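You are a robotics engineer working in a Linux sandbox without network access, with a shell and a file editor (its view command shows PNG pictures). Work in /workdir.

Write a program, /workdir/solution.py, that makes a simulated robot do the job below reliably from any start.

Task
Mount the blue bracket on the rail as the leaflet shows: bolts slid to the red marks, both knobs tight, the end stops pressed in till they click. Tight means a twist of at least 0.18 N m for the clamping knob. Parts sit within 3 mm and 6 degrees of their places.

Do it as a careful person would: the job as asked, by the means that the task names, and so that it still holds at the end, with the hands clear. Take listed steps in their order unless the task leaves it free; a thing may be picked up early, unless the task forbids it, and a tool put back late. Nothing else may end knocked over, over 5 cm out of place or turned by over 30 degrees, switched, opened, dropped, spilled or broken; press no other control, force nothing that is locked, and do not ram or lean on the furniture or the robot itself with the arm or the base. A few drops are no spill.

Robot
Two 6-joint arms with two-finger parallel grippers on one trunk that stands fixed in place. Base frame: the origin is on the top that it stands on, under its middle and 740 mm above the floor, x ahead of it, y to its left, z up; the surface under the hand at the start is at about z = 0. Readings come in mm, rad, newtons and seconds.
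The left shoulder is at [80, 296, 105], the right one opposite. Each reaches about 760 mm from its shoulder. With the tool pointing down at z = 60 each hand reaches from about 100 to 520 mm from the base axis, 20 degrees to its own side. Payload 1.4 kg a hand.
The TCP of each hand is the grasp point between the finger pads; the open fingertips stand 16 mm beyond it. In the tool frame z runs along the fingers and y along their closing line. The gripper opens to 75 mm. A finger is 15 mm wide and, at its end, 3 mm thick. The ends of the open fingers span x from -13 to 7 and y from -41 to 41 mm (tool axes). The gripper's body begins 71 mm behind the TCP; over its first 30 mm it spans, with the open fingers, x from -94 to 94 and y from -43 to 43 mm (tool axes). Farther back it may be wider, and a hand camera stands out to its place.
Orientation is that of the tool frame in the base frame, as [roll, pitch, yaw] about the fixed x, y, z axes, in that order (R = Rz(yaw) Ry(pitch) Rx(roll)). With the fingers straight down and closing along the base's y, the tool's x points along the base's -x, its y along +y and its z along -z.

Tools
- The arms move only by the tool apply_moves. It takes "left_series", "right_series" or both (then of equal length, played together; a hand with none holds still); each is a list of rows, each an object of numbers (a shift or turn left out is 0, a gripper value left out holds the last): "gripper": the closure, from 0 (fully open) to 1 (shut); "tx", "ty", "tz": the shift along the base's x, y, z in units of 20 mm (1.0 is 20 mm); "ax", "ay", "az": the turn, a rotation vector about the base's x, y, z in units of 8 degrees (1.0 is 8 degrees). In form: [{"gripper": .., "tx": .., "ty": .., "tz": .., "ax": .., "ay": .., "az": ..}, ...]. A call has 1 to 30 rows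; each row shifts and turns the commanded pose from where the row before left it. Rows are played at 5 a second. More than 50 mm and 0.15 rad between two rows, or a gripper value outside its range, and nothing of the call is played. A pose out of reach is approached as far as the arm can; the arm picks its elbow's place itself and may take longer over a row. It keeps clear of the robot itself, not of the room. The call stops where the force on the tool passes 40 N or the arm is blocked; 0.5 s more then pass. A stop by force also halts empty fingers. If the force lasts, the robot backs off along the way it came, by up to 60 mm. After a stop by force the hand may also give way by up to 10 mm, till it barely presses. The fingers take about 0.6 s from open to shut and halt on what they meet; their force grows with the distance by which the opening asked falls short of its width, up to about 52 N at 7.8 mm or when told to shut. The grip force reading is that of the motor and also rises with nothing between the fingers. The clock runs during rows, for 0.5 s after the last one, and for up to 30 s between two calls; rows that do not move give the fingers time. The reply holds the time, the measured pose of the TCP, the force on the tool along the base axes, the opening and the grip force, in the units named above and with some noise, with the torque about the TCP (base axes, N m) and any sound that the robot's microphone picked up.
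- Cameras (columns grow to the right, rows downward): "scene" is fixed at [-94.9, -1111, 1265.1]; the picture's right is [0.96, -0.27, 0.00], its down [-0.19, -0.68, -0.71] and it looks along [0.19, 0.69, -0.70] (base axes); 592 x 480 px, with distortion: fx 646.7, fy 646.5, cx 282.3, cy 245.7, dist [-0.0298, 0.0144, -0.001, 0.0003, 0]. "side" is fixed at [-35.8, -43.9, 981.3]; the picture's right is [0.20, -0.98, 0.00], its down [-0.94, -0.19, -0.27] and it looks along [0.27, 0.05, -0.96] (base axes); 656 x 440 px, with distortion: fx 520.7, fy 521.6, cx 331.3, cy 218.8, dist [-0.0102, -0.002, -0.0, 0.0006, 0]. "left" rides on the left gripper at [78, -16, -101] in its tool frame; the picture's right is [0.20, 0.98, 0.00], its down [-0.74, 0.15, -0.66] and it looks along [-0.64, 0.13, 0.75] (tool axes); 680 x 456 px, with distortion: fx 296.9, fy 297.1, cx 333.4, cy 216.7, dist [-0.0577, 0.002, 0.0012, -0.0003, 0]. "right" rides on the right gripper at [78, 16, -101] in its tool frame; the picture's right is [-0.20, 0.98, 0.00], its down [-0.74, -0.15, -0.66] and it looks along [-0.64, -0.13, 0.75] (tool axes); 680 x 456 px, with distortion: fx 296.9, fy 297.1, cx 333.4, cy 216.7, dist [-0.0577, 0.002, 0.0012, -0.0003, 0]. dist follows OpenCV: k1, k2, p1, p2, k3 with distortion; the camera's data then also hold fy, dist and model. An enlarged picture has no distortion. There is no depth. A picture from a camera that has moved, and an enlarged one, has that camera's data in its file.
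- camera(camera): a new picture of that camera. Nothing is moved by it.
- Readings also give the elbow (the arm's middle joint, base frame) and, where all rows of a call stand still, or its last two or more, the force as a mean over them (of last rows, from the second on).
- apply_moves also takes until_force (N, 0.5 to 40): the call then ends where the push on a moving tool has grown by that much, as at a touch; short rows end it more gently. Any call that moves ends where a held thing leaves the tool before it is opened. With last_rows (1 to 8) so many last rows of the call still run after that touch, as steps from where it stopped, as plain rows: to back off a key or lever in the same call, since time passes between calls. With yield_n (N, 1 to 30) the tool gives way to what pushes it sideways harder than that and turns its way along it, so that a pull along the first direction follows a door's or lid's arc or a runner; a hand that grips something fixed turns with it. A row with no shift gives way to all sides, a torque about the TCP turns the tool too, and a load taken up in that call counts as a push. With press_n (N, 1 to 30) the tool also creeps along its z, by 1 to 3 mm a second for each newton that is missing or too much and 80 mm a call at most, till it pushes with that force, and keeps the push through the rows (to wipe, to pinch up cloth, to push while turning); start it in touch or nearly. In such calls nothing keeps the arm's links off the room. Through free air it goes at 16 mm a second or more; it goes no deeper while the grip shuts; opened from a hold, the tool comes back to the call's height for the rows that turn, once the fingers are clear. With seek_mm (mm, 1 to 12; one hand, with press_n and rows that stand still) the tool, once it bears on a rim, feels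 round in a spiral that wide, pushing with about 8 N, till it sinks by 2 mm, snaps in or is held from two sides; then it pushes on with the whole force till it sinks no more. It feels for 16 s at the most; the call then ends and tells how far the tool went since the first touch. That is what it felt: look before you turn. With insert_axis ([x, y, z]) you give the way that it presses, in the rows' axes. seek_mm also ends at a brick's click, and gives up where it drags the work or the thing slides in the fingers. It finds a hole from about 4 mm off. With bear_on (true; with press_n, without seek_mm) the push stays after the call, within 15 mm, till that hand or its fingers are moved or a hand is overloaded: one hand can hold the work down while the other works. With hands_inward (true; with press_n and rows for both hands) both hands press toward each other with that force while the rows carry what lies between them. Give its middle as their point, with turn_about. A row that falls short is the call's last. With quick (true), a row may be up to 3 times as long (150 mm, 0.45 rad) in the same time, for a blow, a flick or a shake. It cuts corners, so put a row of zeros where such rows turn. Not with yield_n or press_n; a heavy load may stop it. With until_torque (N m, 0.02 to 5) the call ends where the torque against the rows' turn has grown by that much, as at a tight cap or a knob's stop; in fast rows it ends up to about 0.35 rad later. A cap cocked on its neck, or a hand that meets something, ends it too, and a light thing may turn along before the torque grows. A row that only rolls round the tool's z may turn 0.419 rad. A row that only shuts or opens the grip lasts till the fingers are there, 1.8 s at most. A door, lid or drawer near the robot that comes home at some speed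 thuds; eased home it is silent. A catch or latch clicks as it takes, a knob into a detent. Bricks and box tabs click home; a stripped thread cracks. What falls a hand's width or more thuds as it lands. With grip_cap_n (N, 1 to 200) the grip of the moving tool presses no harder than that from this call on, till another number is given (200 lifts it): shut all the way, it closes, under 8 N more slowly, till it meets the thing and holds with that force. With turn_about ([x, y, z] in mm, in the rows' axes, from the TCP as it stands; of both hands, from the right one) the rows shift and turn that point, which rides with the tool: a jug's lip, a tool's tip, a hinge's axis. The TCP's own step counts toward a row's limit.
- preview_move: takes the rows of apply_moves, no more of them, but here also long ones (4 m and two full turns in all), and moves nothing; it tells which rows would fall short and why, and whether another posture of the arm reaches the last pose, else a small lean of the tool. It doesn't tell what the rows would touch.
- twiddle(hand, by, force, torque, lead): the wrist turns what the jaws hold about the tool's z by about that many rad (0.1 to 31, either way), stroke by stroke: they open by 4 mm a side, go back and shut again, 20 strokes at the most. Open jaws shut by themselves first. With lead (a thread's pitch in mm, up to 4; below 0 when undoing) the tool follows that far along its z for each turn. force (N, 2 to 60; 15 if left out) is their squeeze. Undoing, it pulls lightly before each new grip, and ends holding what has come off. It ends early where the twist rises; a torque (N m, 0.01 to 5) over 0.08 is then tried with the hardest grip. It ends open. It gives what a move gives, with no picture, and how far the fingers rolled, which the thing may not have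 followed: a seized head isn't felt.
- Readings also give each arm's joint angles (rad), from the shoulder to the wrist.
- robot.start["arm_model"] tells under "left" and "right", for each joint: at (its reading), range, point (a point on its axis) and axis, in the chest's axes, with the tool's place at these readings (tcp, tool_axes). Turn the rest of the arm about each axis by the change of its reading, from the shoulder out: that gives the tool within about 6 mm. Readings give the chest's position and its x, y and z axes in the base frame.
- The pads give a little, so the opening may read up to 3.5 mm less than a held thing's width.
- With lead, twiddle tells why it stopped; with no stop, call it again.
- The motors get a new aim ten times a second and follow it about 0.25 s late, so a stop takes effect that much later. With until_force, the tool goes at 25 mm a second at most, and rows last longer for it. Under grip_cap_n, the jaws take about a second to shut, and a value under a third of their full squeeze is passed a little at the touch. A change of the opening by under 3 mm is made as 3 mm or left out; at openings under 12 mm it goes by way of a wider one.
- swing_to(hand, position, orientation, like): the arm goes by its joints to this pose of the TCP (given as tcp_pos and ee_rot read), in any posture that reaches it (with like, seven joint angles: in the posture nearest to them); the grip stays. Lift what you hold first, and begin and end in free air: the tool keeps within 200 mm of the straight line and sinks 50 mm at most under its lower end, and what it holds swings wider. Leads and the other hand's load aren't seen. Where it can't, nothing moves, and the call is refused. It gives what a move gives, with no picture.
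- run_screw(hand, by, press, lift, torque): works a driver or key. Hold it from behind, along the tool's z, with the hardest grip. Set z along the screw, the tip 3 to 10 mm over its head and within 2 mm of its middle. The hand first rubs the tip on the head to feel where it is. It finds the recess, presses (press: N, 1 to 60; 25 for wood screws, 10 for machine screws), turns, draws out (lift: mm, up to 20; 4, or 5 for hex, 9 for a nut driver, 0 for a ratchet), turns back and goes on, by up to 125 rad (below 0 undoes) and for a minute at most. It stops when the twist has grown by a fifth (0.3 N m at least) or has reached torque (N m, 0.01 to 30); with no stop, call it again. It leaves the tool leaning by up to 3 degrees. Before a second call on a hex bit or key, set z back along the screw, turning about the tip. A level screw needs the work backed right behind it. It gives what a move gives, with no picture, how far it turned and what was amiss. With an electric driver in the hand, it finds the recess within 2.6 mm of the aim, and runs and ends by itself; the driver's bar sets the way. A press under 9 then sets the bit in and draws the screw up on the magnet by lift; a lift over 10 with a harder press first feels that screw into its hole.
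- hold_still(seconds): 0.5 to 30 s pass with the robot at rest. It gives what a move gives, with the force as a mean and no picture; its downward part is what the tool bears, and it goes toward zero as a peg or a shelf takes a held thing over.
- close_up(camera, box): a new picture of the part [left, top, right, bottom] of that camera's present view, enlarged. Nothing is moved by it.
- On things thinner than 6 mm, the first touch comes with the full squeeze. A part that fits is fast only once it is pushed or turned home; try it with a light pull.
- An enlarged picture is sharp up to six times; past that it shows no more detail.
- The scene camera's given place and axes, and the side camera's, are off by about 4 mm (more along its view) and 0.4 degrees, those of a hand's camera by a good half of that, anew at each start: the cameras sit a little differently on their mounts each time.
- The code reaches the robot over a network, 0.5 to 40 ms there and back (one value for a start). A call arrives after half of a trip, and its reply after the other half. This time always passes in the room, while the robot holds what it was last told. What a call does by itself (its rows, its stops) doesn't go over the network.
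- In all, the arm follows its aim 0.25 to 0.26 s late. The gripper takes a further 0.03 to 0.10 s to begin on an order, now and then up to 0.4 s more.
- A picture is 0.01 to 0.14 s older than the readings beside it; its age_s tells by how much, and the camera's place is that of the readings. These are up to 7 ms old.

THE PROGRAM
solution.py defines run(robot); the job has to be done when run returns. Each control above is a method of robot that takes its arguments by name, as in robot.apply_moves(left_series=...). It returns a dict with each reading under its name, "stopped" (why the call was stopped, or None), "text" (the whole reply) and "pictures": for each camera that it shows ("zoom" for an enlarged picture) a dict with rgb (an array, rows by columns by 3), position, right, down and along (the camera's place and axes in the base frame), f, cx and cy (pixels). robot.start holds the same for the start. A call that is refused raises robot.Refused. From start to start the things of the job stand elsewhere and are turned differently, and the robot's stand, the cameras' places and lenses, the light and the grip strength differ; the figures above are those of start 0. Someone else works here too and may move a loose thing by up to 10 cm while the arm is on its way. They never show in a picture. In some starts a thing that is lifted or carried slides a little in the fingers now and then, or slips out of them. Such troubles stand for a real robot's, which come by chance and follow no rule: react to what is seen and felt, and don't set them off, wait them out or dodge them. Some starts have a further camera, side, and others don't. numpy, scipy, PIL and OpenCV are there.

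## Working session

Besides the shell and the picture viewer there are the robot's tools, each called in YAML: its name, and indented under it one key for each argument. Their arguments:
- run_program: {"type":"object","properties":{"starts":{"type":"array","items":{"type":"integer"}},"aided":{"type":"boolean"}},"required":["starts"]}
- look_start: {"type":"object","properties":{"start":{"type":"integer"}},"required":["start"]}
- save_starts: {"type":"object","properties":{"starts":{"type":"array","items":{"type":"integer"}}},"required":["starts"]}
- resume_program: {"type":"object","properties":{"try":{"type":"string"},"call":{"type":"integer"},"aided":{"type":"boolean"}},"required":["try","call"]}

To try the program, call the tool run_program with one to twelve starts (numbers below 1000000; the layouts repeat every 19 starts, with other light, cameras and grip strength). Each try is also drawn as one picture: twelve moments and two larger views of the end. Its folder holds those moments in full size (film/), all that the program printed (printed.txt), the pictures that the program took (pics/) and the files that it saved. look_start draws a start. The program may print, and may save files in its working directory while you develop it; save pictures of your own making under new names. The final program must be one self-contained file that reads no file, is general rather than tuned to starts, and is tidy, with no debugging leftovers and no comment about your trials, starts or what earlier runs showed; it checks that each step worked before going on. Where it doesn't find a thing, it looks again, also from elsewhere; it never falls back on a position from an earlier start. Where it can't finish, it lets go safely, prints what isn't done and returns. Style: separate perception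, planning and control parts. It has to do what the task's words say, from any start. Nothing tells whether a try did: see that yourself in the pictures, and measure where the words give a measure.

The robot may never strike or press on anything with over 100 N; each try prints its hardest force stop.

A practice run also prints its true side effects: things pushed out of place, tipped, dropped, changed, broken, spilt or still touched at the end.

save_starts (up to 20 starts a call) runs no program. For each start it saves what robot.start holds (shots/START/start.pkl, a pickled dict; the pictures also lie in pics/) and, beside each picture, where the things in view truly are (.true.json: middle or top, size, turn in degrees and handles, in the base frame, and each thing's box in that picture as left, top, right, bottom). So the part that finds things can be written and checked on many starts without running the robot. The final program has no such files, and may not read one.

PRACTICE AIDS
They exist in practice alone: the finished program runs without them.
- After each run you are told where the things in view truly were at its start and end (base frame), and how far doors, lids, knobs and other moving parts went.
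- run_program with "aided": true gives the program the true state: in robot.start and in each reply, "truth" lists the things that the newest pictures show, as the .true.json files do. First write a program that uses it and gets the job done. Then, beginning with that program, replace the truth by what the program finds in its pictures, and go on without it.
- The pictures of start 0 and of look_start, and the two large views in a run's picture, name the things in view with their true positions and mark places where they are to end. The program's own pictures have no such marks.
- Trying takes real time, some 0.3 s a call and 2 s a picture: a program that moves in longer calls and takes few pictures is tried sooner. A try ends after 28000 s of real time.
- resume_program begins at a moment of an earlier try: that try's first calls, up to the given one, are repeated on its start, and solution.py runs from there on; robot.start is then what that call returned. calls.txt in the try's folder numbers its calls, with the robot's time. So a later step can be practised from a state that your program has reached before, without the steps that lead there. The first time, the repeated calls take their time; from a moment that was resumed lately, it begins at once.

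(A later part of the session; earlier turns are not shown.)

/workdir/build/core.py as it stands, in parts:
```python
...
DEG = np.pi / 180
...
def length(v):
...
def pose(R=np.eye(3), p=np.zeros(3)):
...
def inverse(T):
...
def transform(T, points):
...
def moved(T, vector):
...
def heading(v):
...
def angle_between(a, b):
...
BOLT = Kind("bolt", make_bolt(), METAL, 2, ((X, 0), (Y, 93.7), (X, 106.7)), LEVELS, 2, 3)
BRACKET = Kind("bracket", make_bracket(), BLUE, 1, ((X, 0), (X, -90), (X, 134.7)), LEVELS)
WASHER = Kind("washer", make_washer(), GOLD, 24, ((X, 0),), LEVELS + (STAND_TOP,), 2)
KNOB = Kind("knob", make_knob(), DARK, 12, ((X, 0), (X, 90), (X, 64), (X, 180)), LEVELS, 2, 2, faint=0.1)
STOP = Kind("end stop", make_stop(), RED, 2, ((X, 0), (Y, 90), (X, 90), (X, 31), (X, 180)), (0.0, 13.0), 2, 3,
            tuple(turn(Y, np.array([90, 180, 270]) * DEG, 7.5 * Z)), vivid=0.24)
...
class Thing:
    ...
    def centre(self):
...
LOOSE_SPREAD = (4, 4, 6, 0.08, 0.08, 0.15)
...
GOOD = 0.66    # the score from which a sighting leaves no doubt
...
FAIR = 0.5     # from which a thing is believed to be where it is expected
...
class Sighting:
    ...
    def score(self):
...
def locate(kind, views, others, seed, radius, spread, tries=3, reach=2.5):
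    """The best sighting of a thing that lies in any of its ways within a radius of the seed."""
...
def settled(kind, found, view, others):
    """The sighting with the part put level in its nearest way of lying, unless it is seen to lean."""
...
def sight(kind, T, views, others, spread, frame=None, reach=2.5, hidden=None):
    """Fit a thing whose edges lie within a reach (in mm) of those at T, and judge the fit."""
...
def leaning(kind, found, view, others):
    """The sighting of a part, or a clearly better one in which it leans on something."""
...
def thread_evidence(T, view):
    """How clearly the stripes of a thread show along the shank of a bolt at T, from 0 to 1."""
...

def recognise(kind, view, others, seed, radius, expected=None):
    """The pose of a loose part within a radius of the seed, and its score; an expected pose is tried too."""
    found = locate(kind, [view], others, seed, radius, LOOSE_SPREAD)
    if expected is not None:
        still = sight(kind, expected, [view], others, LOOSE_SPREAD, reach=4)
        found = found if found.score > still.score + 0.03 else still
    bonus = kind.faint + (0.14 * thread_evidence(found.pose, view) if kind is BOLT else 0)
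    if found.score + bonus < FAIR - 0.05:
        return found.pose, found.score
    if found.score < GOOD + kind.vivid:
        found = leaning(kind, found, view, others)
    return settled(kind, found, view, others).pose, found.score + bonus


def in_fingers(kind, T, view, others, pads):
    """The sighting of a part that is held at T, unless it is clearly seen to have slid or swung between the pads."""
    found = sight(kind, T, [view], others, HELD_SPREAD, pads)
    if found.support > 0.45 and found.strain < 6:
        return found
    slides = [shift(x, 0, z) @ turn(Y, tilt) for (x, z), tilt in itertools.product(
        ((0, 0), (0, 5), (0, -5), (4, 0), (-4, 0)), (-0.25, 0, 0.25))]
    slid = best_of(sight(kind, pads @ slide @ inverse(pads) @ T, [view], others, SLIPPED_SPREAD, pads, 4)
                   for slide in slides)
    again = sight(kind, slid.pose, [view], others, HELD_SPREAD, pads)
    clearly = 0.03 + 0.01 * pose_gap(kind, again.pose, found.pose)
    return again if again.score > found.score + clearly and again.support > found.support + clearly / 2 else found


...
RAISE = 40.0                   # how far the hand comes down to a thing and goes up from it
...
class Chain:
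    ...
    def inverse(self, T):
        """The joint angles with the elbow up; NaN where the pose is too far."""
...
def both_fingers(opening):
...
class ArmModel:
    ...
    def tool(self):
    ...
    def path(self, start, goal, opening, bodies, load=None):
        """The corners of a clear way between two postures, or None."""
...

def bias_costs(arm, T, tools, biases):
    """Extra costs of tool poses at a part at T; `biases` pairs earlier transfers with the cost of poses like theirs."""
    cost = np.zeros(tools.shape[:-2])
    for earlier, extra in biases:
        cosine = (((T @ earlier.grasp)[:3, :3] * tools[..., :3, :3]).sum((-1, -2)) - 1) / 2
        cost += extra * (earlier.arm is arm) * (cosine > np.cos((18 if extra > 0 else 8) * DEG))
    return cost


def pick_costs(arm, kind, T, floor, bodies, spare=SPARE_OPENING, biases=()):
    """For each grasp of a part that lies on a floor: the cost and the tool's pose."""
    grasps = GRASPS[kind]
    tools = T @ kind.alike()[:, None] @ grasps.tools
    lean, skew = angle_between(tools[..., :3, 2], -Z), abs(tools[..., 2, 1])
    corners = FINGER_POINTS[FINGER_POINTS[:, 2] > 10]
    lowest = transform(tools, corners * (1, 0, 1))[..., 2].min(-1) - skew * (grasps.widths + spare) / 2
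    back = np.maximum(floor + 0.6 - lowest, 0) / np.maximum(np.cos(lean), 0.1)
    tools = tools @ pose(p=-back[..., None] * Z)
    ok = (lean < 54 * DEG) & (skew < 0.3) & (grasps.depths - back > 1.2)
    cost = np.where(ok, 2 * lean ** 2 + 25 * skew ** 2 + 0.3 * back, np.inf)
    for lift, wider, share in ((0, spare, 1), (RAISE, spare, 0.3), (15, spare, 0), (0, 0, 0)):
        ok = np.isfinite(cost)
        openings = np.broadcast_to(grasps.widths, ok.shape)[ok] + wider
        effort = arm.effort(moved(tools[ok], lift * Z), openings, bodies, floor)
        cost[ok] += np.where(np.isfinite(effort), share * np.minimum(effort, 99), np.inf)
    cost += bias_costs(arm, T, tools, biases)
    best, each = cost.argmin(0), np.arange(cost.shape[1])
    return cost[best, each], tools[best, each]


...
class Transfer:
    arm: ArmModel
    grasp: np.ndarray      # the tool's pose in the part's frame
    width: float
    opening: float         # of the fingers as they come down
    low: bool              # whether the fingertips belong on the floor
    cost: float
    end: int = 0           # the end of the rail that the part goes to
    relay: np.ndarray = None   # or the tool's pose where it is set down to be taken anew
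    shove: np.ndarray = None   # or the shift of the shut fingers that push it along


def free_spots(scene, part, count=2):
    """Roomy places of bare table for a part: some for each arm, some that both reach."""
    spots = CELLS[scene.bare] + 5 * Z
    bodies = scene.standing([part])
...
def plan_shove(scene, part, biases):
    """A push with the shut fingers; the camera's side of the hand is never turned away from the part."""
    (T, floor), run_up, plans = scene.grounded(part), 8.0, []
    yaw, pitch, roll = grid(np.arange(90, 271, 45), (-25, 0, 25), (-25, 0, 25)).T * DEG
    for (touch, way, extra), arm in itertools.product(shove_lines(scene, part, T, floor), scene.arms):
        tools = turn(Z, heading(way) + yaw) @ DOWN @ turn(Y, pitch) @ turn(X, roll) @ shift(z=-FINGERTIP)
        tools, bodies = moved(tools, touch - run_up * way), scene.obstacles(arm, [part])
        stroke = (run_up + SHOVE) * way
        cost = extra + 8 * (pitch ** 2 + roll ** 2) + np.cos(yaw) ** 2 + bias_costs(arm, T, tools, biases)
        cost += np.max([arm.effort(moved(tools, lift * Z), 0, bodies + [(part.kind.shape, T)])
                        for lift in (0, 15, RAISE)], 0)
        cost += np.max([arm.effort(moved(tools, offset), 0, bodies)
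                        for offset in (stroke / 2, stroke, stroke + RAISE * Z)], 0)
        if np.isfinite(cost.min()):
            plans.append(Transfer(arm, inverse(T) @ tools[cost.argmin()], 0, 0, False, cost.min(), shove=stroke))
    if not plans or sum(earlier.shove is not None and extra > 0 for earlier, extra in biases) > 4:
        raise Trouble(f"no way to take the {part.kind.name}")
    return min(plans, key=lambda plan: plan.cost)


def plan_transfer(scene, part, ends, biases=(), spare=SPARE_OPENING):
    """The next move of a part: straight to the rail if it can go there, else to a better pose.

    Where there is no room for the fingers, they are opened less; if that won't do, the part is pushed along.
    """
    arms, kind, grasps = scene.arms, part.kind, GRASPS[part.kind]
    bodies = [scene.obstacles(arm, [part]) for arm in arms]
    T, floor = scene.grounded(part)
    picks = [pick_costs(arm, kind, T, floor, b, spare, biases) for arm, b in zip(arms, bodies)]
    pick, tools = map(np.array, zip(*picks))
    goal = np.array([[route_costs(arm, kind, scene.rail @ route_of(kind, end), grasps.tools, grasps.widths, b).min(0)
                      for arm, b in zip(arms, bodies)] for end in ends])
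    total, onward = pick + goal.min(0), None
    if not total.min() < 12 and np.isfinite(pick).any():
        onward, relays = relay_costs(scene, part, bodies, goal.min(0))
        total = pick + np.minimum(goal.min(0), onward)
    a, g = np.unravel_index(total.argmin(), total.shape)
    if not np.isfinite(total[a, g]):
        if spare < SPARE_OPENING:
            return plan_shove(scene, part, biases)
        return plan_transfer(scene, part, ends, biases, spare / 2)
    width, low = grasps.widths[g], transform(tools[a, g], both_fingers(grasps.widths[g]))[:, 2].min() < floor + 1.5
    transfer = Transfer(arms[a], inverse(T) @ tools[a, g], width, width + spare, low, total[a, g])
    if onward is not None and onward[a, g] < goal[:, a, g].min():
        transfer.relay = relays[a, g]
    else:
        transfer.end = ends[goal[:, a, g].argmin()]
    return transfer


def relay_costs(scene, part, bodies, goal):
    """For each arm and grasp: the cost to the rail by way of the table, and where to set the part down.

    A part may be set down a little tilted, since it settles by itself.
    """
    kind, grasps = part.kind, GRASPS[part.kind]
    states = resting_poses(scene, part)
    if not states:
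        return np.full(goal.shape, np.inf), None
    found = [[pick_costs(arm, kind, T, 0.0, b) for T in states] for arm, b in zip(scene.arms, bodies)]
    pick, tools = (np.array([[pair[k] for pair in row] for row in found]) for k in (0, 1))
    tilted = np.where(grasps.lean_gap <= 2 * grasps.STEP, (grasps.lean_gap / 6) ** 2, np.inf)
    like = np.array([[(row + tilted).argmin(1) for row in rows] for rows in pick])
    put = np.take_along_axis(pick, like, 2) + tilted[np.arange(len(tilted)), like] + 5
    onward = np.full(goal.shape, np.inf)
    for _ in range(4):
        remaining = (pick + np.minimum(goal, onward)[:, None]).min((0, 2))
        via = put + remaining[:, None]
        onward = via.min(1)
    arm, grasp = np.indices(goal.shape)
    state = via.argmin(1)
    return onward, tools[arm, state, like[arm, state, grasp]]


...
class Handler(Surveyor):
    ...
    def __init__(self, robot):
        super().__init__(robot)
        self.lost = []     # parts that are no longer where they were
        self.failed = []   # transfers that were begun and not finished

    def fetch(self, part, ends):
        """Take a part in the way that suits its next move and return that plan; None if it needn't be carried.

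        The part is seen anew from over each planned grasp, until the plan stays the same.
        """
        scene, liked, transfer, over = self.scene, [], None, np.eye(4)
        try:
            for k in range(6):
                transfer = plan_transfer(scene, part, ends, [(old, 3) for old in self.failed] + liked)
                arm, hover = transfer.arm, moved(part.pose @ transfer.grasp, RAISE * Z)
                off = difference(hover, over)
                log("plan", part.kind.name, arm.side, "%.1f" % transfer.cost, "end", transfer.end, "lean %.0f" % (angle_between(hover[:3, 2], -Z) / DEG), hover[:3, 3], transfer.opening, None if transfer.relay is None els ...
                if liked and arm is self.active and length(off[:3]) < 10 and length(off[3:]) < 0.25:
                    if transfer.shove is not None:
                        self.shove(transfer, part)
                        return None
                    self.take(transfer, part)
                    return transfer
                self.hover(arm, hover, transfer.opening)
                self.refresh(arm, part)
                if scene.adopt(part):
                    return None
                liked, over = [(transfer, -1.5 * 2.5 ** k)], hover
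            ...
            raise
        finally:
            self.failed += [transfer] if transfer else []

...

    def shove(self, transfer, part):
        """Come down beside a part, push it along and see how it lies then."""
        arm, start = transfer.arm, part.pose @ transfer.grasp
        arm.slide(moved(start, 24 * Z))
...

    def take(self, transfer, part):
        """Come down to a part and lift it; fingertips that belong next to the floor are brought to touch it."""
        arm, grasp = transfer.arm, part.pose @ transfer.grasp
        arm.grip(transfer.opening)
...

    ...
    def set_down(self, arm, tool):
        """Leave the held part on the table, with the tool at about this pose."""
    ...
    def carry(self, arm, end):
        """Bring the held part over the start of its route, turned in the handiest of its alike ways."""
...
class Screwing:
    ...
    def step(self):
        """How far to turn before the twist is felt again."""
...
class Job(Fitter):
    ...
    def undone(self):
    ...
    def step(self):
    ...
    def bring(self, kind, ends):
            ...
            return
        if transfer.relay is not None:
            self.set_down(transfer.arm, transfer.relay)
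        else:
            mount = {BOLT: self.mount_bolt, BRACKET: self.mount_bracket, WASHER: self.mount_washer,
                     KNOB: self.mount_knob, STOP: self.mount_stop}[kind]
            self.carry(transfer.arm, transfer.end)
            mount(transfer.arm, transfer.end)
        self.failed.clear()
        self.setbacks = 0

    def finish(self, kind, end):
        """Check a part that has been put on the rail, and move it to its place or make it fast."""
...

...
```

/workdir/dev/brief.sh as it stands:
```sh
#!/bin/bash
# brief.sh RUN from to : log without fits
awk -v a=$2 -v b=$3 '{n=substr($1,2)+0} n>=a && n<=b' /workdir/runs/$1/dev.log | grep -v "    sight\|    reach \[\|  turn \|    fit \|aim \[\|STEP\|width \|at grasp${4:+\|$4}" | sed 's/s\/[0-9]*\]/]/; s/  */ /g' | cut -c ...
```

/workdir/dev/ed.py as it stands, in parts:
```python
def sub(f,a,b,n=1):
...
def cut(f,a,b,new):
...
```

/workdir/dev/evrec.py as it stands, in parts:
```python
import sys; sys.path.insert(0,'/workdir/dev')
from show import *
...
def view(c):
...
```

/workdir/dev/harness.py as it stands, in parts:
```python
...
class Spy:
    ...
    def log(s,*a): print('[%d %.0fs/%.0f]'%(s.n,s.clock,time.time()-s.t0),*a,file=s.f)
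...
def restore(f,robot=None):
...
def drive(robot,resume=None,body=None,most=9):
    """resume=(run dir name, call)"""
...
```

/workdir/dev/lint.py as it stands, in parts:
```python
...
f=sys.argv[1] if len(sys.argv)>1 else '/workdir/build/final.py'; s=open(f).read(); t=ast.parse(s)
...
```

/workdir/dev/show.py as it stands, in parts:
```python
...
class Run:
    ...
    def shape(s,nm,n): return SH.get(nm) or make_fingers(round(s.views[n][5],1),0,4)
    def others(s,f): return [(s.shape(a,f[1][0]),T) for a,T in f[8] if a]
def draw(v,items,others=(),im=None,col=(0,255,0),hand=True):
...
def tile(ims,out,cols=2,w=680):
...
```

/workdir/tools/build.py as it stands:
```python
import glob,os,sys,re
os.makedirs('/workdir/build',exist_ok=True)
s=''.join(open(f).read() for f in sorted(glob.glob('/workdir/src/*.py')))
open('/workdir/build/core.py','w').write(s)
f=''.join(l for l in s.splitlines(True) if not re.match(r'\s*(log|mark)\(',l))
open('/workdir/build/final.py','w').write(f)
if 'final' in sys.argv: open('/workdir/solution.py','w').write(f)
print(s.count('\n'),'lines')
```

View /workdir/tmp/m.png

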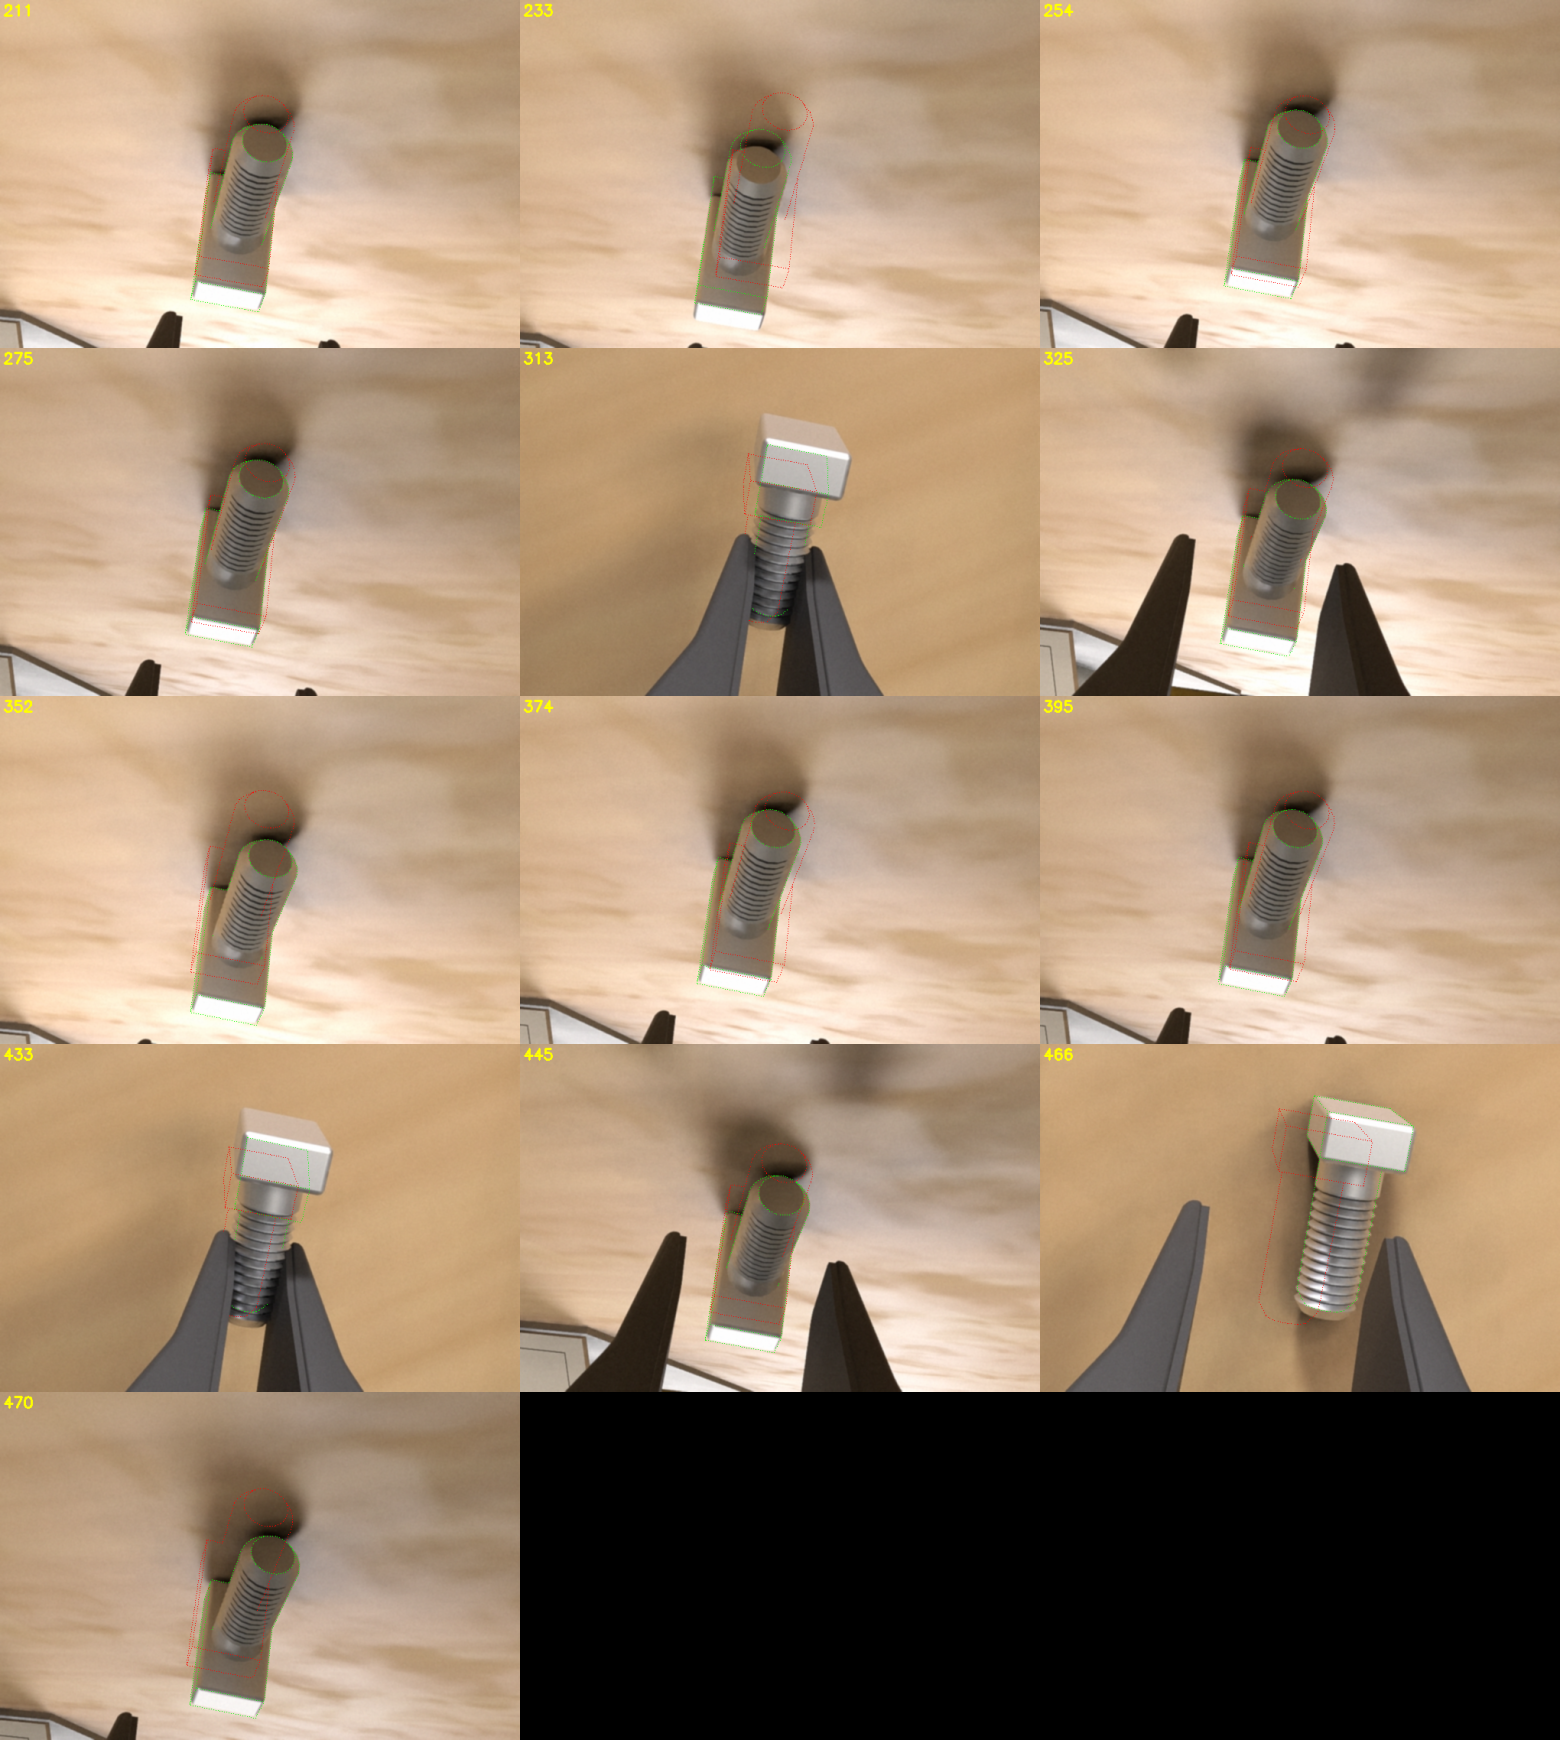

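```bash
cd /workdir; cp -r src tmp/src034; cp solution.py tmp/solution034.py; cat dev/ed.py; python dev/evrec.py BOLT 2>&1 | tail -5
```

```text
def sub(f,a,b,n=1):
    s=open(f).read(); assert s.count(a)>=1,(f,a); open(f,'w').write(s.replace(a,b) if n==0 else s.replace(a,b,n))
def cut(f,a,b,new):
    "replace from marker a up to marker b (None: the end)"
    s=open(f).read(); i=s.index(a); j=len(s) if b is None else s.index(b,i+1); open(f,'w').write(s[:i]+new+s[j:])
A,B,C,D,Ec,F,G=['/workdir/src/'+x for x in('a_geometry.py','b_shapes.py','c_perception.py','d_planning.py','e_control.py','f_survey.py','g_job.py')]
BOLT T 113 score pct [0.71, 0.79, 0.86, 1.1] 7/7:563=0.59(0.59) 7/7:274=0.61(0.61) 7/15:117=0.65(0.65) 7/7:122=0.66(0.66) 7/18:259=0.70(0.70)
BOLT F 345 score pct [-0.0, 0.06, 0.24, 0.48] 7/13:74=0.98(0.98) 7/13:120=0.70(0.70) 7/7:244=0.69(0.69) 7/18:253=0.68(0.68) 7/18:239=0.67(0.67) 7/7:264=0.59(0.59)
```

```bash
cd /workdir; cat > tmp/e.py <<'E'
import sys; sys.path.insert(0,'/workdir/dev')
from ed import *
cut(C,'def recognise(','def in_fingers(','''def belief(kind, found, view):
    """A loose part's score. A bolt may mirror the table; the less its colour tells, the more its thread counts."""
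    thread = thread_evidence(found.pose, view) if kind is BOLT else 0
    return found.score + kind.faint + thread * max(0.14, 0.25 - 0.4 * found.colouring)


def recognise(kind, view, others, seed, radius, expected=None):
    """The pose of a loose part within a radius of the seed, and its score; an expected pose is tried too."""
    found = locate(kind, [view], others, seed, radius, LOOSE_SPREAD)
    if expected is not None:
        nudges = 5 * np.array([0 * X, X, -X, Y, -Y]) @ view.pose[:3, :3].T
        still = max((sight(kind, moved(expected, nudge), [view], others, LOOSE_SPREAD, reach=4) for nudge in nudges),
                    key=lambda sighting: belief(kind, sighting, view))
        found = found if belief(kind, found, view) > belief(kind, still, view) + 0.03 else still
    if belief(kind, found, view) < FAIR - 0.05:
        return found.pose, found.score
    if found.score < GOOD + kind.vivid:
        found = leaning(kind, found, view, others)
    return settled(kind, found, view, others).pose, belief(kind, found, view)


''')
cut(D,'def bias_costs(','def pick_costs(','''def bias_costs(arm, tools, biases):
    """Extra costs of tool poses; `biases` pairs earlier transfers with the cost of poses like theirs."""
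    cost = np.zeros(tools.shape[:-2])
    for earlier, extra in biases:
        cosine = ((earlier.tool[:3, :3] * tools[..., :3, :3]).sum((-1, -2)) - 1) / 2
        near = length(tools[..., :3, 3] - earlier.tool[:3, 3]) < 100
        cost += extra * (earlier.arm is arm) * near * (cosine > np.cos((18 if extra > 0 else 8) * DEG))
    return cost


''')
sub(D,'cost += bias_costs(arm, T, tools, biases)','cost += bias_costs(arm, tools, biases)')
sub(D,'np.cos(yaw) ** 2 + bias_costs(arm, T, tools, biases)','np.cos(yaw) ** 2 + bias_costs(arm, tools, biases)')
sub(D,'''    grasp: np.ndarray      # the tool's pose in the part's frame
''','''    tool: np.ndarray       # its pose at the part
    grasp: np.ndarray      # the same in the part's frame
''')
sub(D,'''            plans.append(Transfer(arm, inverse(T) @ tools[cost.argmin()], 0, 0, False, cost.min(), shove=stroke))''',
'''            tool = tools[cost.argmin()]
            plans.append(Transfer(arm, tool, inverse(T) @ tool, 0, 0, False, cost.min(), shove=stroke))''')
sub(D,'''    width, low = grasps.widths[g], transform(tools[a, g], both_fingers(grasps.widths[g]))[:, 2].min() < floor + 1.5
    transfer = Transfer(arms[a], inverse(T) @ tools[a, g], width, width + spare, low, total[a, g])
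''','''    tool, width = tools[a, g], grasps.widths[g]
    low = transform(tool, both_fingers(width))[:, 2].min() < floor + 1.5
    transfer = Transfer(arms[a], tool, inverse(T) @ tool, width, width + spare, low, total[a, g])
''')
sub(D,'relay_costs(scene, part, bodies, goal.min(0))','relay_costs(scene, part, bodies, goal.min(0), [pair for pair in biases if pair[1] > 0])')
sub(D,'def relay_costs(scene, part, bodies, goal):','def relay_costs(scene, part, bodies, goal, biases):')
sub(D,'pick_costs(arm, kind, T, 0.0, b) for T in states]','pick_costs(arm, kind, T, 0.0, b, biases=biases) for T in states]')
sub(G,'''        self.failed = []   # transfers that were begun and not finished''','''        self.tried = []    # the transfers that were begun since a part last got to the rail''')
sub(G,'for old in self.failed]','for old in self.tried]')
sub(G,'self.failed += [transfer] if transfer else []','self.tried += [transfer] if transfer else []')
cut(G,'''        if transfer.relay is not None:
            self.set_down(transfer.arm, transfer.relay)''','    def finish(','''        if transfer.relay is not None:
            self.set_down(transfer.arm, transfer.relay)
            return
        mount = {BOLT: self.mount_bolt, BRACKET: self.mount_bracket, WASHER: self.mount_washer,
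                 KNOB: self.mount_knob, STOP: self.mount_stop}[kind]
        self.carry(transfer.arm, transfer.end)
        mount(transfer.arm, transfer.end)
        self.tried.clear()
        self.setbacks = 0

''')
E
python tmp/e.py; python tools/build.py; python dev/lint.py | grep -v "unused local"; python dev/evrec.py BOLT 2>&1 | tail -5; grep -n "failed" src/*.py dev/*.py | head
```

```text
2502 lines
long lines []
BOLT T 113 score pct [0.71, 0.79, 0.86, 1.1] 7/7:563=0.59(0.59) 7/7:274=0.61(0.61) 7/15:117=0.65(0.65) 7/7:122=0.66(0.66) 7/18:259=0.70(0.70)
BOLT F 345 score pct [-0.0, 0.06, 0.24, 0.48] 7/13:74=0.98(0.98) 7/13:120=0.70(0.70) 7/7:244=0.69(0.69) 7/18:253=0.68(0.68) 7/18:239=0.67(0.67) 7/7:264=0.59(0.59)
dev/t_shove.py:17:        core.plan_transfer=real; job.failed.clear(); show('after '+part.kind.name,part.kind)
dev/t_shove.py:20:    t=job.fetch(br(),[0]); guarded(lambda:job.set_down(t.arm,plan_set_down(sc,t.arm))); job.failed.clear(); show('set down',BRACKET)
```

```bash
cd /workdir; cat > tmp/e.py <<'E'
import sys; sys.path.insert(0,'/workdir/dev')
from ed import *
sub(D,'''    tool: np.ndarray       # its pose at the part
    grasp: np.ndarray      # the same in the part's frame
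''','''    part: Thing
    grasp: np.ndarray      # the tool's pose in the part's frame
''')
sub(D,'''    shove: np.ndarray = None   # or the shift of the shut fingers that push it along
''','''    shove: np.ndarray = None   # or the shift of the shut fingers that push it along

    @property
    def tool(self):
        return self.part.pose @ self.grasp
''')
sub(D,'''            tool = tools[cost.argmin()]
            plans.append(Transfer(arm, tool, inverse(T) @ tool, 0, 0, False, cost.min(), shove=stroke))''',
'''            plans.append(Transfer(arm, part, inverse(T) @ tools[cost.argmin()], 0, 0, False, cost.min(), shove=stroke))''')
sub(D,'Transfer(arms[a], tool, inverse(T) @ tool,','Transfer(arms[a], part, inverse(T) @ tool,')
sub(G,'moved(part.pose @ transfer.grasp, RAISE * Z)','moved(transfer.tool, RAISE * Z)')
sub(G,'self.shove(transfer, part)','self.shove(transfer)')
sub(G,'self.take(transfer, part)','self.take(transfer)')
sub(G,'def shove(self, transfer, part):','def shove(self, transfer):')
sub(G,'def take(self, transfer, part):','def take(self, transfer):')
sub(G,'arm, start = transfer.arm, part.pose @ transfer.grasp','arm, part, start = transfer.arm, transfer.part, transfer.tool')
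sub(G,'arm, grasp = transfer.arm, part.pose @ transfer.grasp','arm, part, grasp = transfer.arm, transfer.part, transfer.tool')
E
python tmp/e.py; python tools/build.py; python dev/lint.py | grep -v "unused local"; grep -n "transfer.grasp\|Transfer(" src/*.py
cat > dev/s91c.py <<'E'
import sys; sys.path.insert(0,'/workdir/dev')
from show import *
core.log=lambda *a:None
r=Run('034_start91')
fits=[f for f in r.fits if f[0]=='fit' and f[3]=='BOLT' and f[2]=='settled']
for n in (211,233,254,275,325,352,374,395,445,470):
    v=r.view(n); T0=[f for f in fits if f[1][0]<n and f[5]+0.4*f[6]>0.5][-1][4]; others=r.others([f for f in r.fits if f[0]=='fit' and f[1][0]==n][0])
    p=Thing(BOLT,T0); t=time.time(); T,s=recognise(BOLT,v,others,np.r_[p.centre[:2],p.bottom],20,T0); print(n,'%.2f'%s,transform(T,BOLT.shape.centre),'tilt %.0f yaw %.0f'%(angle_between(T[:3,2],Z)/DEG,heading(T[:3,2])/DEG),'%.1fs'%(time.time()-t))
job=restore('/workdir/runs/034_start91/step207.pkl'); part=[p for p in job.scene.loose if p.kind is BOLT][0]; tried=[]
for k in range(5):
    t=plan_transfer(job.scene,part,[1],[(o,3) for o in tried]); tried.append(t)
    print('%.1f lean %.0f'%(t.cost,angle_between(t.tool[:3,2],-Z)/DEG),t.relay[:3,3],'lean there %.0f'%(angle_between(t.relay[:3,2],-Z)/DEG),'bolt tilt there %.0f'%(angle_between((t.relay@inverse(t.grasp))[:3,2],Z)/DEG))
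E
python dev/s91c.py
```

```text
2505 lines
long lines []
src/d_planning.py:506:            plans.append(Transfer(arm, part, inverse(T) @ tools[cost.argmin()], 0, 0, False, cost.min(), shove=stroke))
src/d_planning.py:535:    transfer = Transfer(arms[a], part, inverse(T) @ tool, width, width + spare, low, total[a, g])
src/g_job.py:83:        self.grasp(arm, part.kind, inverse(transfer.grasp), transfer.width)
211 0.60 [302.  478.4   9.8] tilt 107 yaw 149 1.4s
233 0.61 [302.1 478.9   9.9] tilt 107 yaw 149 1.3s
254 0.61 [302.  478.5   9.9] tilt 107 yaw 149 1.4s
275 0.61 [302.1 478.4  10. ] tilt 107 yaw 149 1.5s
325 0.60 [303.6 477.5   9.9] tilt 107 yaw 147 1.6s
352 0.58 [304.4 476.4   9.8] tilt 107 yaw 147 1.4s
374 0.60 [303.8 476.2  10. ] tilt 107 yaw 147 1.3s
395 0.60 [303.8 476.4  10.1] tilt 107 yaw 147 1.4s
445 0.63 [305.4 478.8   9.8] tilt 107 yaw 143 1.5s
470 0.58 [306.1 478.1   9.5] tilt 107 yaw 143 1.4s
20.0 lean 47 [294.5 483.2  33.3] lean there 45 bolt tilt there 15
23.0 lean 47 [294.5 483.2  33.3] lean there 45 bolt tilt there 15
26.0 lean 47 [294.5 483.2  33.3] lean there 45 bolt tilt there 15
29.0 lean 47 [294.5 483.2  33.3] lean there 45 bolt tilt there 15
29.2 lean 9 [201.5 -24.9  16.7] lean there 9 bolt tilt there 107
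```

```bash
cd /workdir
sed -i 's/job.failed/job.tried/g' dev/t_shove.py
cat > solution.py <<'E'
import sys; sys.path.insert(0,'/workdir/dev')
from harness import *
def body(job,spy):
    job.tried=[]
    while (core.BOLT,1) not in job.done and spy.n<600:
        try: job.step()
        except core.Trouble as e: spy.log('TROUBLE',e); job.troubled=True; job.setbacks+=1
    print('undone',[(k.name,e) for k,e in job.undone()])
def run(robot):
    drive(robot,resume=('034_start91',207),body=body)
E
for s in 72 77 84 78 86 89; do echo == $s; grep -n -B4 "TROUBLE" runs/034_start$s/dev.log | grep -v "reach \[\|STEP" | cut -c1-170; done
```

```text
== 72
235-[176 360s/544] plan bolt left 20.1 end 0 lean 47 [295.1 490.8  50.6] 22.0 [304.5 483.2  33.3]
236-[180 381s/559]     locate BOLT pic 180 sup 0.21 col 0.52 strain 2.0 score 0.41 [325.4 474.   10. ] tilt 5.5 0.5s
237-[180 381s/559]     sight BOLT pic 180 sup 0.10 col 0.17 strain 0.3 score 0.16 [312.6 479.1   4. ] tilt 107.1 0.0s
238:[180 381s/559] TROUBLE the bolt isn't where it was
--
497-[356 725s/954] plan bracket left 1.7 end 0 lean 0 [165.  -48.2  78.6] 17.0 None
498-[361 742s/966]     locate BRACKET pic 361 sup 0.14 col 0.33 strain 0.6 score 0.27 [130.4 -46.9   4.3] tilt 133.2 0.7s
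499-[361 742s/966]     sight BRACKET pic 361 sup 0.01 col -0.07 strain 0.5 score -0.01 [150.9 -27.6  22.3] tilt 2.5 0.0s
500:[361 742s/966] TROUBLE the bracket isn't where it was
== 77
355-[197 390s/572] plan bolt left 20.3 end 0 lean 26 [292.3 138.4  55.3] 22.0 [100.  -81.5  30.8]
356-[200 409s/587]     locate BOLT pic 200 sup 0.08 col -0.00 strain 0.6 score 0.07 [283.3 131.5   6.6] tilt 107.8 0.5s
357-[200 409s/587]     sight BOLT pic 200 sup 0.02 col -0.00 strain 0.6 score 0.02 [288.  151.6   4.5] tilt 93.5 0.0s
358:[200 409s/587] TROUBLE the bolt isn't where it was
== 84
874-[759 1224s/1715] plan knob right 2.3 end 1 lean 7 [ 222.4 -156.2   81.4] 43.0 None
875-[762 1229s/1720]     locate KNOB pic 762 sup 0.00 col 0.00 strain 0.0 score 0.00 [ 0.  -0.  11.8] tilt 0.0 0.3s
876-[762 1229s/1720]     sight KNOB pic 762 sup 0.00 col 0.00 strain 0.0 score 0.00 [ 224.6 -155.2   25. ] tilt 0.1 0.1s
877:[762 1229s/1720] TROUBLE the knob isn't where it was
== 78
1042-[815 1368s/1917]     sight KNOB pic 815 sup 0.56 col 0.82 strain 2.4 score 0.88 [276.2  -5.1  82.5] tilt 0.4 0.1s
1043-[815 1368s/1917] mounted knob 1 0.88 [  2.2  -0.2   8.5   4.2   1.  233.4]
1044-[815 1368s/1917] turning left -29.999999999999996 -130.0
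1045-[819 1382s/1927]   ! apply_moves None left hand out of reach, approached as far as the arm can: row 21 (row 21: joint 4 at its end (1 is at the shoulder); short by 1
1046:[819 1382s/1927] TROUBLE the left arm stopped: out of reach
== 86
1135-[1081 1806s/2562]     sight STOP pic 1081 sup 0.03 col -0.14 strain 0.1 score -0.03 [280.6 -32.8  58.2] tilt 0.2 0.0s
1136-[1081 1806s/2562]     sight STOP pic 1081 sup 0.11 col -0.06 strain 1.0 score 0.09 [276.5 -32.1  58.2] tilt 0.1 0.0s
1137-[1081 1806s/2562]     sight STOP pic 1081 sup 0.11 col -0.06 strain 0.2 score 0.09 [276.4 -32.1  58.5] tilt 0.1 0.0s
1138-[1081 1806s/2562] mounted end stop -1 0.09 [ 2.8  0.   0.3 -0.2 -2.4 -1.1]
1139:[1081 1806s/2562] TROUBLE the end stop doesn't sit on the rail
== 89
372-[292 595s/766] at grasp [ 0.3 -0.2 -0.1 -2.2  5.3 -2.6]
373-[293 596s/768] width 4.8 5.0
374-[294 599s/771]   ! apply_moves stopped in row 12 (right hand): the held thing left the tool; the commanded pose is now the measured one stopped in row 12 (right hand)
375:[294 599s/771] TROUBLE the right arm stopped: stopped in row 12 (right hand): the held thing left the tool; the commanded pose is now the measured one
```

resume_program:
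  try: "034_start91"
  call: 207

```text
start 91: the program ran to its end; ended at 576 s after 71 calls; force stops 0; side effects: none; picture: runs/035_start91/film.png
truly, at the start (base frame, mm): slotted rail middle [196.0, 116.0, 27.0], turned -4.0 degrees; angle bracket middle [247.0, -224.0, 35.0], turned -111.0 degrees; short slot bolt middle [263.0, 324.0, 28.0], turned -163.0 degrees; gold washer middle [180.0, 295.0, 23.0], turned -90.0 degrees; short slot bolt middle [171.0, 423.0, 9.0], turned 12.0 degrees; gold washer middle [180.0, 225.0, 23.0], turned -90.0 degrees; clamping knob middle [88.0, -148.0, 12.0], turned 131.0 degrees; end stop middle [187.0, -315.0, 24.0], turned -90.0 degrees; clamping knob middle [175.0, -239.0, 24.0], turned -90.0 degrees; end stop middle [247.0, -315.0, 24.0], turned -90.0 degrees; short bolt board middle [210.0, 285.0, 12.0], turned -90.0 degrees; rail leaflet middle [513.0, 101.0, 133.0], turned -97.0 degrees; bracket board middle [215.0, -240.0, 10.0], turned -90.0 degrees
truly, at the end (base frame, mm): slotted rail middle [196.0, 116.0, 27.0], turned -4.0 degrees; angle bracket middle [247.0, -224.0, 35.0], turned -111.0 degrees; short slot bolt middle [157.0, 118.0, 58.0], turned 175.0 degrees; gold washer middle [180.0, 295.0, 23.0], turned -90.0 degrees; short slot bolt middle [234.0, 114.0, 58.0], turned -3.0 degrees; gold washer middle [180.0, 225.0, 23.0], turned -90.0 degrees; clamping knob middle [88.0, -148.0, 12.0], turned 131.0 degrees; end stop middle [187.0, -315.0, 24.0], turned -90.0 degrees; clamping knob middle [175.0, -239.0, 24.0], turned -90.0 degrees; end stop middle [247.0, -315.0, 24.0], turned -90.0 degrees; short bolt board middle [210.0, 285.0, 12.0], turned -90.0 degrees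; blue cloth middle [85.0, -682.0, 20.0], its own corners [[91.0, -562.0, 1.0], [129.0, -674.0, 3.0], [8.0, -740.0, 1.0], [29.0, -615.0, 1.0]], 29% lying open; rail leaflet middle [513.0, 101.0, 133.0], turned -97.0 degrees; bracket board middle [215.0, -240.0, 10.0], turned -90.0 degrees
undone [('bracket', 0), ('washer', -1), ('washer', 1), ('knob', -1), ('knob', 1), ('end stop', -1), ('end stop', 1)]
```

```bash
cd /workdir; python tools/build.py final; dev/brief.sh 034_start86 1020 1150 "locate\|press " | head -50; python - <<'E'
import sys; sys.path.insert(0,'/workdir/dev')
from show import *
ims=[]
for run,ns in (('034_start72',(180,361)),('034_start77',(200,)),('034_start84',(762,))):
    r=Run(run)
    for n in ns:
        v=r.view(n); im=draw(v,[]); cv2.putText(im,run[4:]+' %d'%n,(4,20),0,0.65,(0,255,255),2); ims.append(im)
r=Run('034_start86'); ns=[n for n in r.views if 1055<n<=1081]; print(ns)
for n in ns[-10::2]+[ns[-1]]:
    v=r.view(n); im=draw(v,[]); cv2.putText(im,'86 %d'%n,(4,20),0,0.65,(0,255,255),2); ims.append(im)
tile(ims,'tmp/m.png',4,400)
E
```

```text
2505 lines
[1024 1709] mounted end stop 1 1.14 [ 1. -0.7 0.3 2.2 1.2 -0.5]
[1029 1714] ! apply_moves None heard: snap
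[1033 1719] mounted end stop 1 1.13 [ 0.5 -0.6 -0.7 2.2 -2.4 0.8]
[1033 1719] DONE end stop 1
[1033 1719] plan end stop right 3.6 end -1 lean 0 [ 187.2 -315.5 79.7] 44.0 None
[1037 1730] settled STOP pic 1037 sup 0.74 col 0.98 strain 0.1 score 1.13 [ 187.1 -315.6 24.6] tilt 0.1 0.0s
[1037 1730] plan end stop right 2.1 end -1 lean 0 [ 187.1 -314.6 79.6] 44.0 None
[1048 1753] held 1.19 [-1.4 -0.1 -0.4 0.2 1.5 5.9]
[1052 1764] held 1.19 [-0.2 0. 0.3 0.5 4.7 -1.1]
[1061 1783] held 1.21 [-0.1 -0. 0.1 0.4 0.7 2.6]
[1065 1789] held 1.17 [-0.1 -0. 0.1 0.8 0.5 0.5]
[1067 1791] lowered [-79.8 0.7 53.7]
[1072 1796] mounted end stop -1 0.08 [ 2.7 -0.1 0.3 0.1 -2.5 -0.4]
[1075 1800] mounted end stop -1 0.17 [-7.4 -0. 0. 0.2 -0.2 -1.8]
[1078 1803] mounted end stop -1 0.08 [-0.7 -0. -0.1 0.2 0.6 0.6]
[1081 1806] mounted end stop -1 0.09 [ 2.8 0. 0.3 -0.2 -2.4 -1.1]
[1081 1806] TROUBLE the end stop doesn't sit on the rail
[1097 1832] settled STOP pic 1097 sup 0.77 col 0.97 strain 0.1 score 1.16 [309.4 -38. 48. ] tilt 90.0 0.0s
[1097 1832] plan end stop right 23.9 end 0 lean 8 [311. -37.7 98.8] 44.0 [ 309.2 -441.4 17.8]
[1100 1853] settled STOP pic 1100 sup 0.72 col 0.98 strain 0.1 score 1.12 [310.1 -37.8 47.4] tilt 89.9 0.0s
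[1100 1853] plan end stop right 22.6 end 0 lean 8 [311.7 -37.5 98.2] 44.0 [ 309.2 -441.4 17.8]
[1110 1886] held 1.13 [-0.7 -0. -0.7 0.9 -1.2 1.1]
[1119 1908] settled STOP pic 1119 sup 0.69 col 0.98 strain 0.9 score 1.08 [ 312.4 -445.1 8.6] tilt 89.6 0.0s
[1119 1908] plan end stop right 15.2 end 0 lean 37 [ 307.3 -453.5 58. ] 44.0 [ 302.7 -454.2 22.1]
[1122 1925] settled STOP pic 1122 sup 0.73 col 0.98 strain 0.0 score 1.12 [ 312.1 -443.5 8.2] tilt 90.0 0.0s
[1122 1925] plan end stop right 13.8 end 0 lean 38 [ 307. -452. 57.5] 44.0 [ 302.7 -444.2 22.1]
[1137 1969] held 1.15 [ 0.6 0.1 1.6 1.1 -2.6 1.1]
[1146 1990] settled STOP pic 1146 sup 0.79 col 0.97 strain 1.2 score 1.17 [ 310.5 -442.2 12.7] tilt 0.5 0.0s
[1146 1990] plan end stop right 3.4 end -1 lean 1 [ 309.6 -442.6 67.7] 44.0 None
[1149 1995] settled STOP pic 1149 sup 0.75 col 0.98 strain 0.2 score 1.15 [ 310.4 -440.6 12.3] tilt 0.2 0.0s
[1149 1995] plan end stop right 1.9 end -1 lean 0 [ 309.6 -441.1 67.3] 44.0 None
[1061, 1062, 1065, 1066, 1071, 1072, 1074, 1075, 1077, 1078, 1080, 1081]
```

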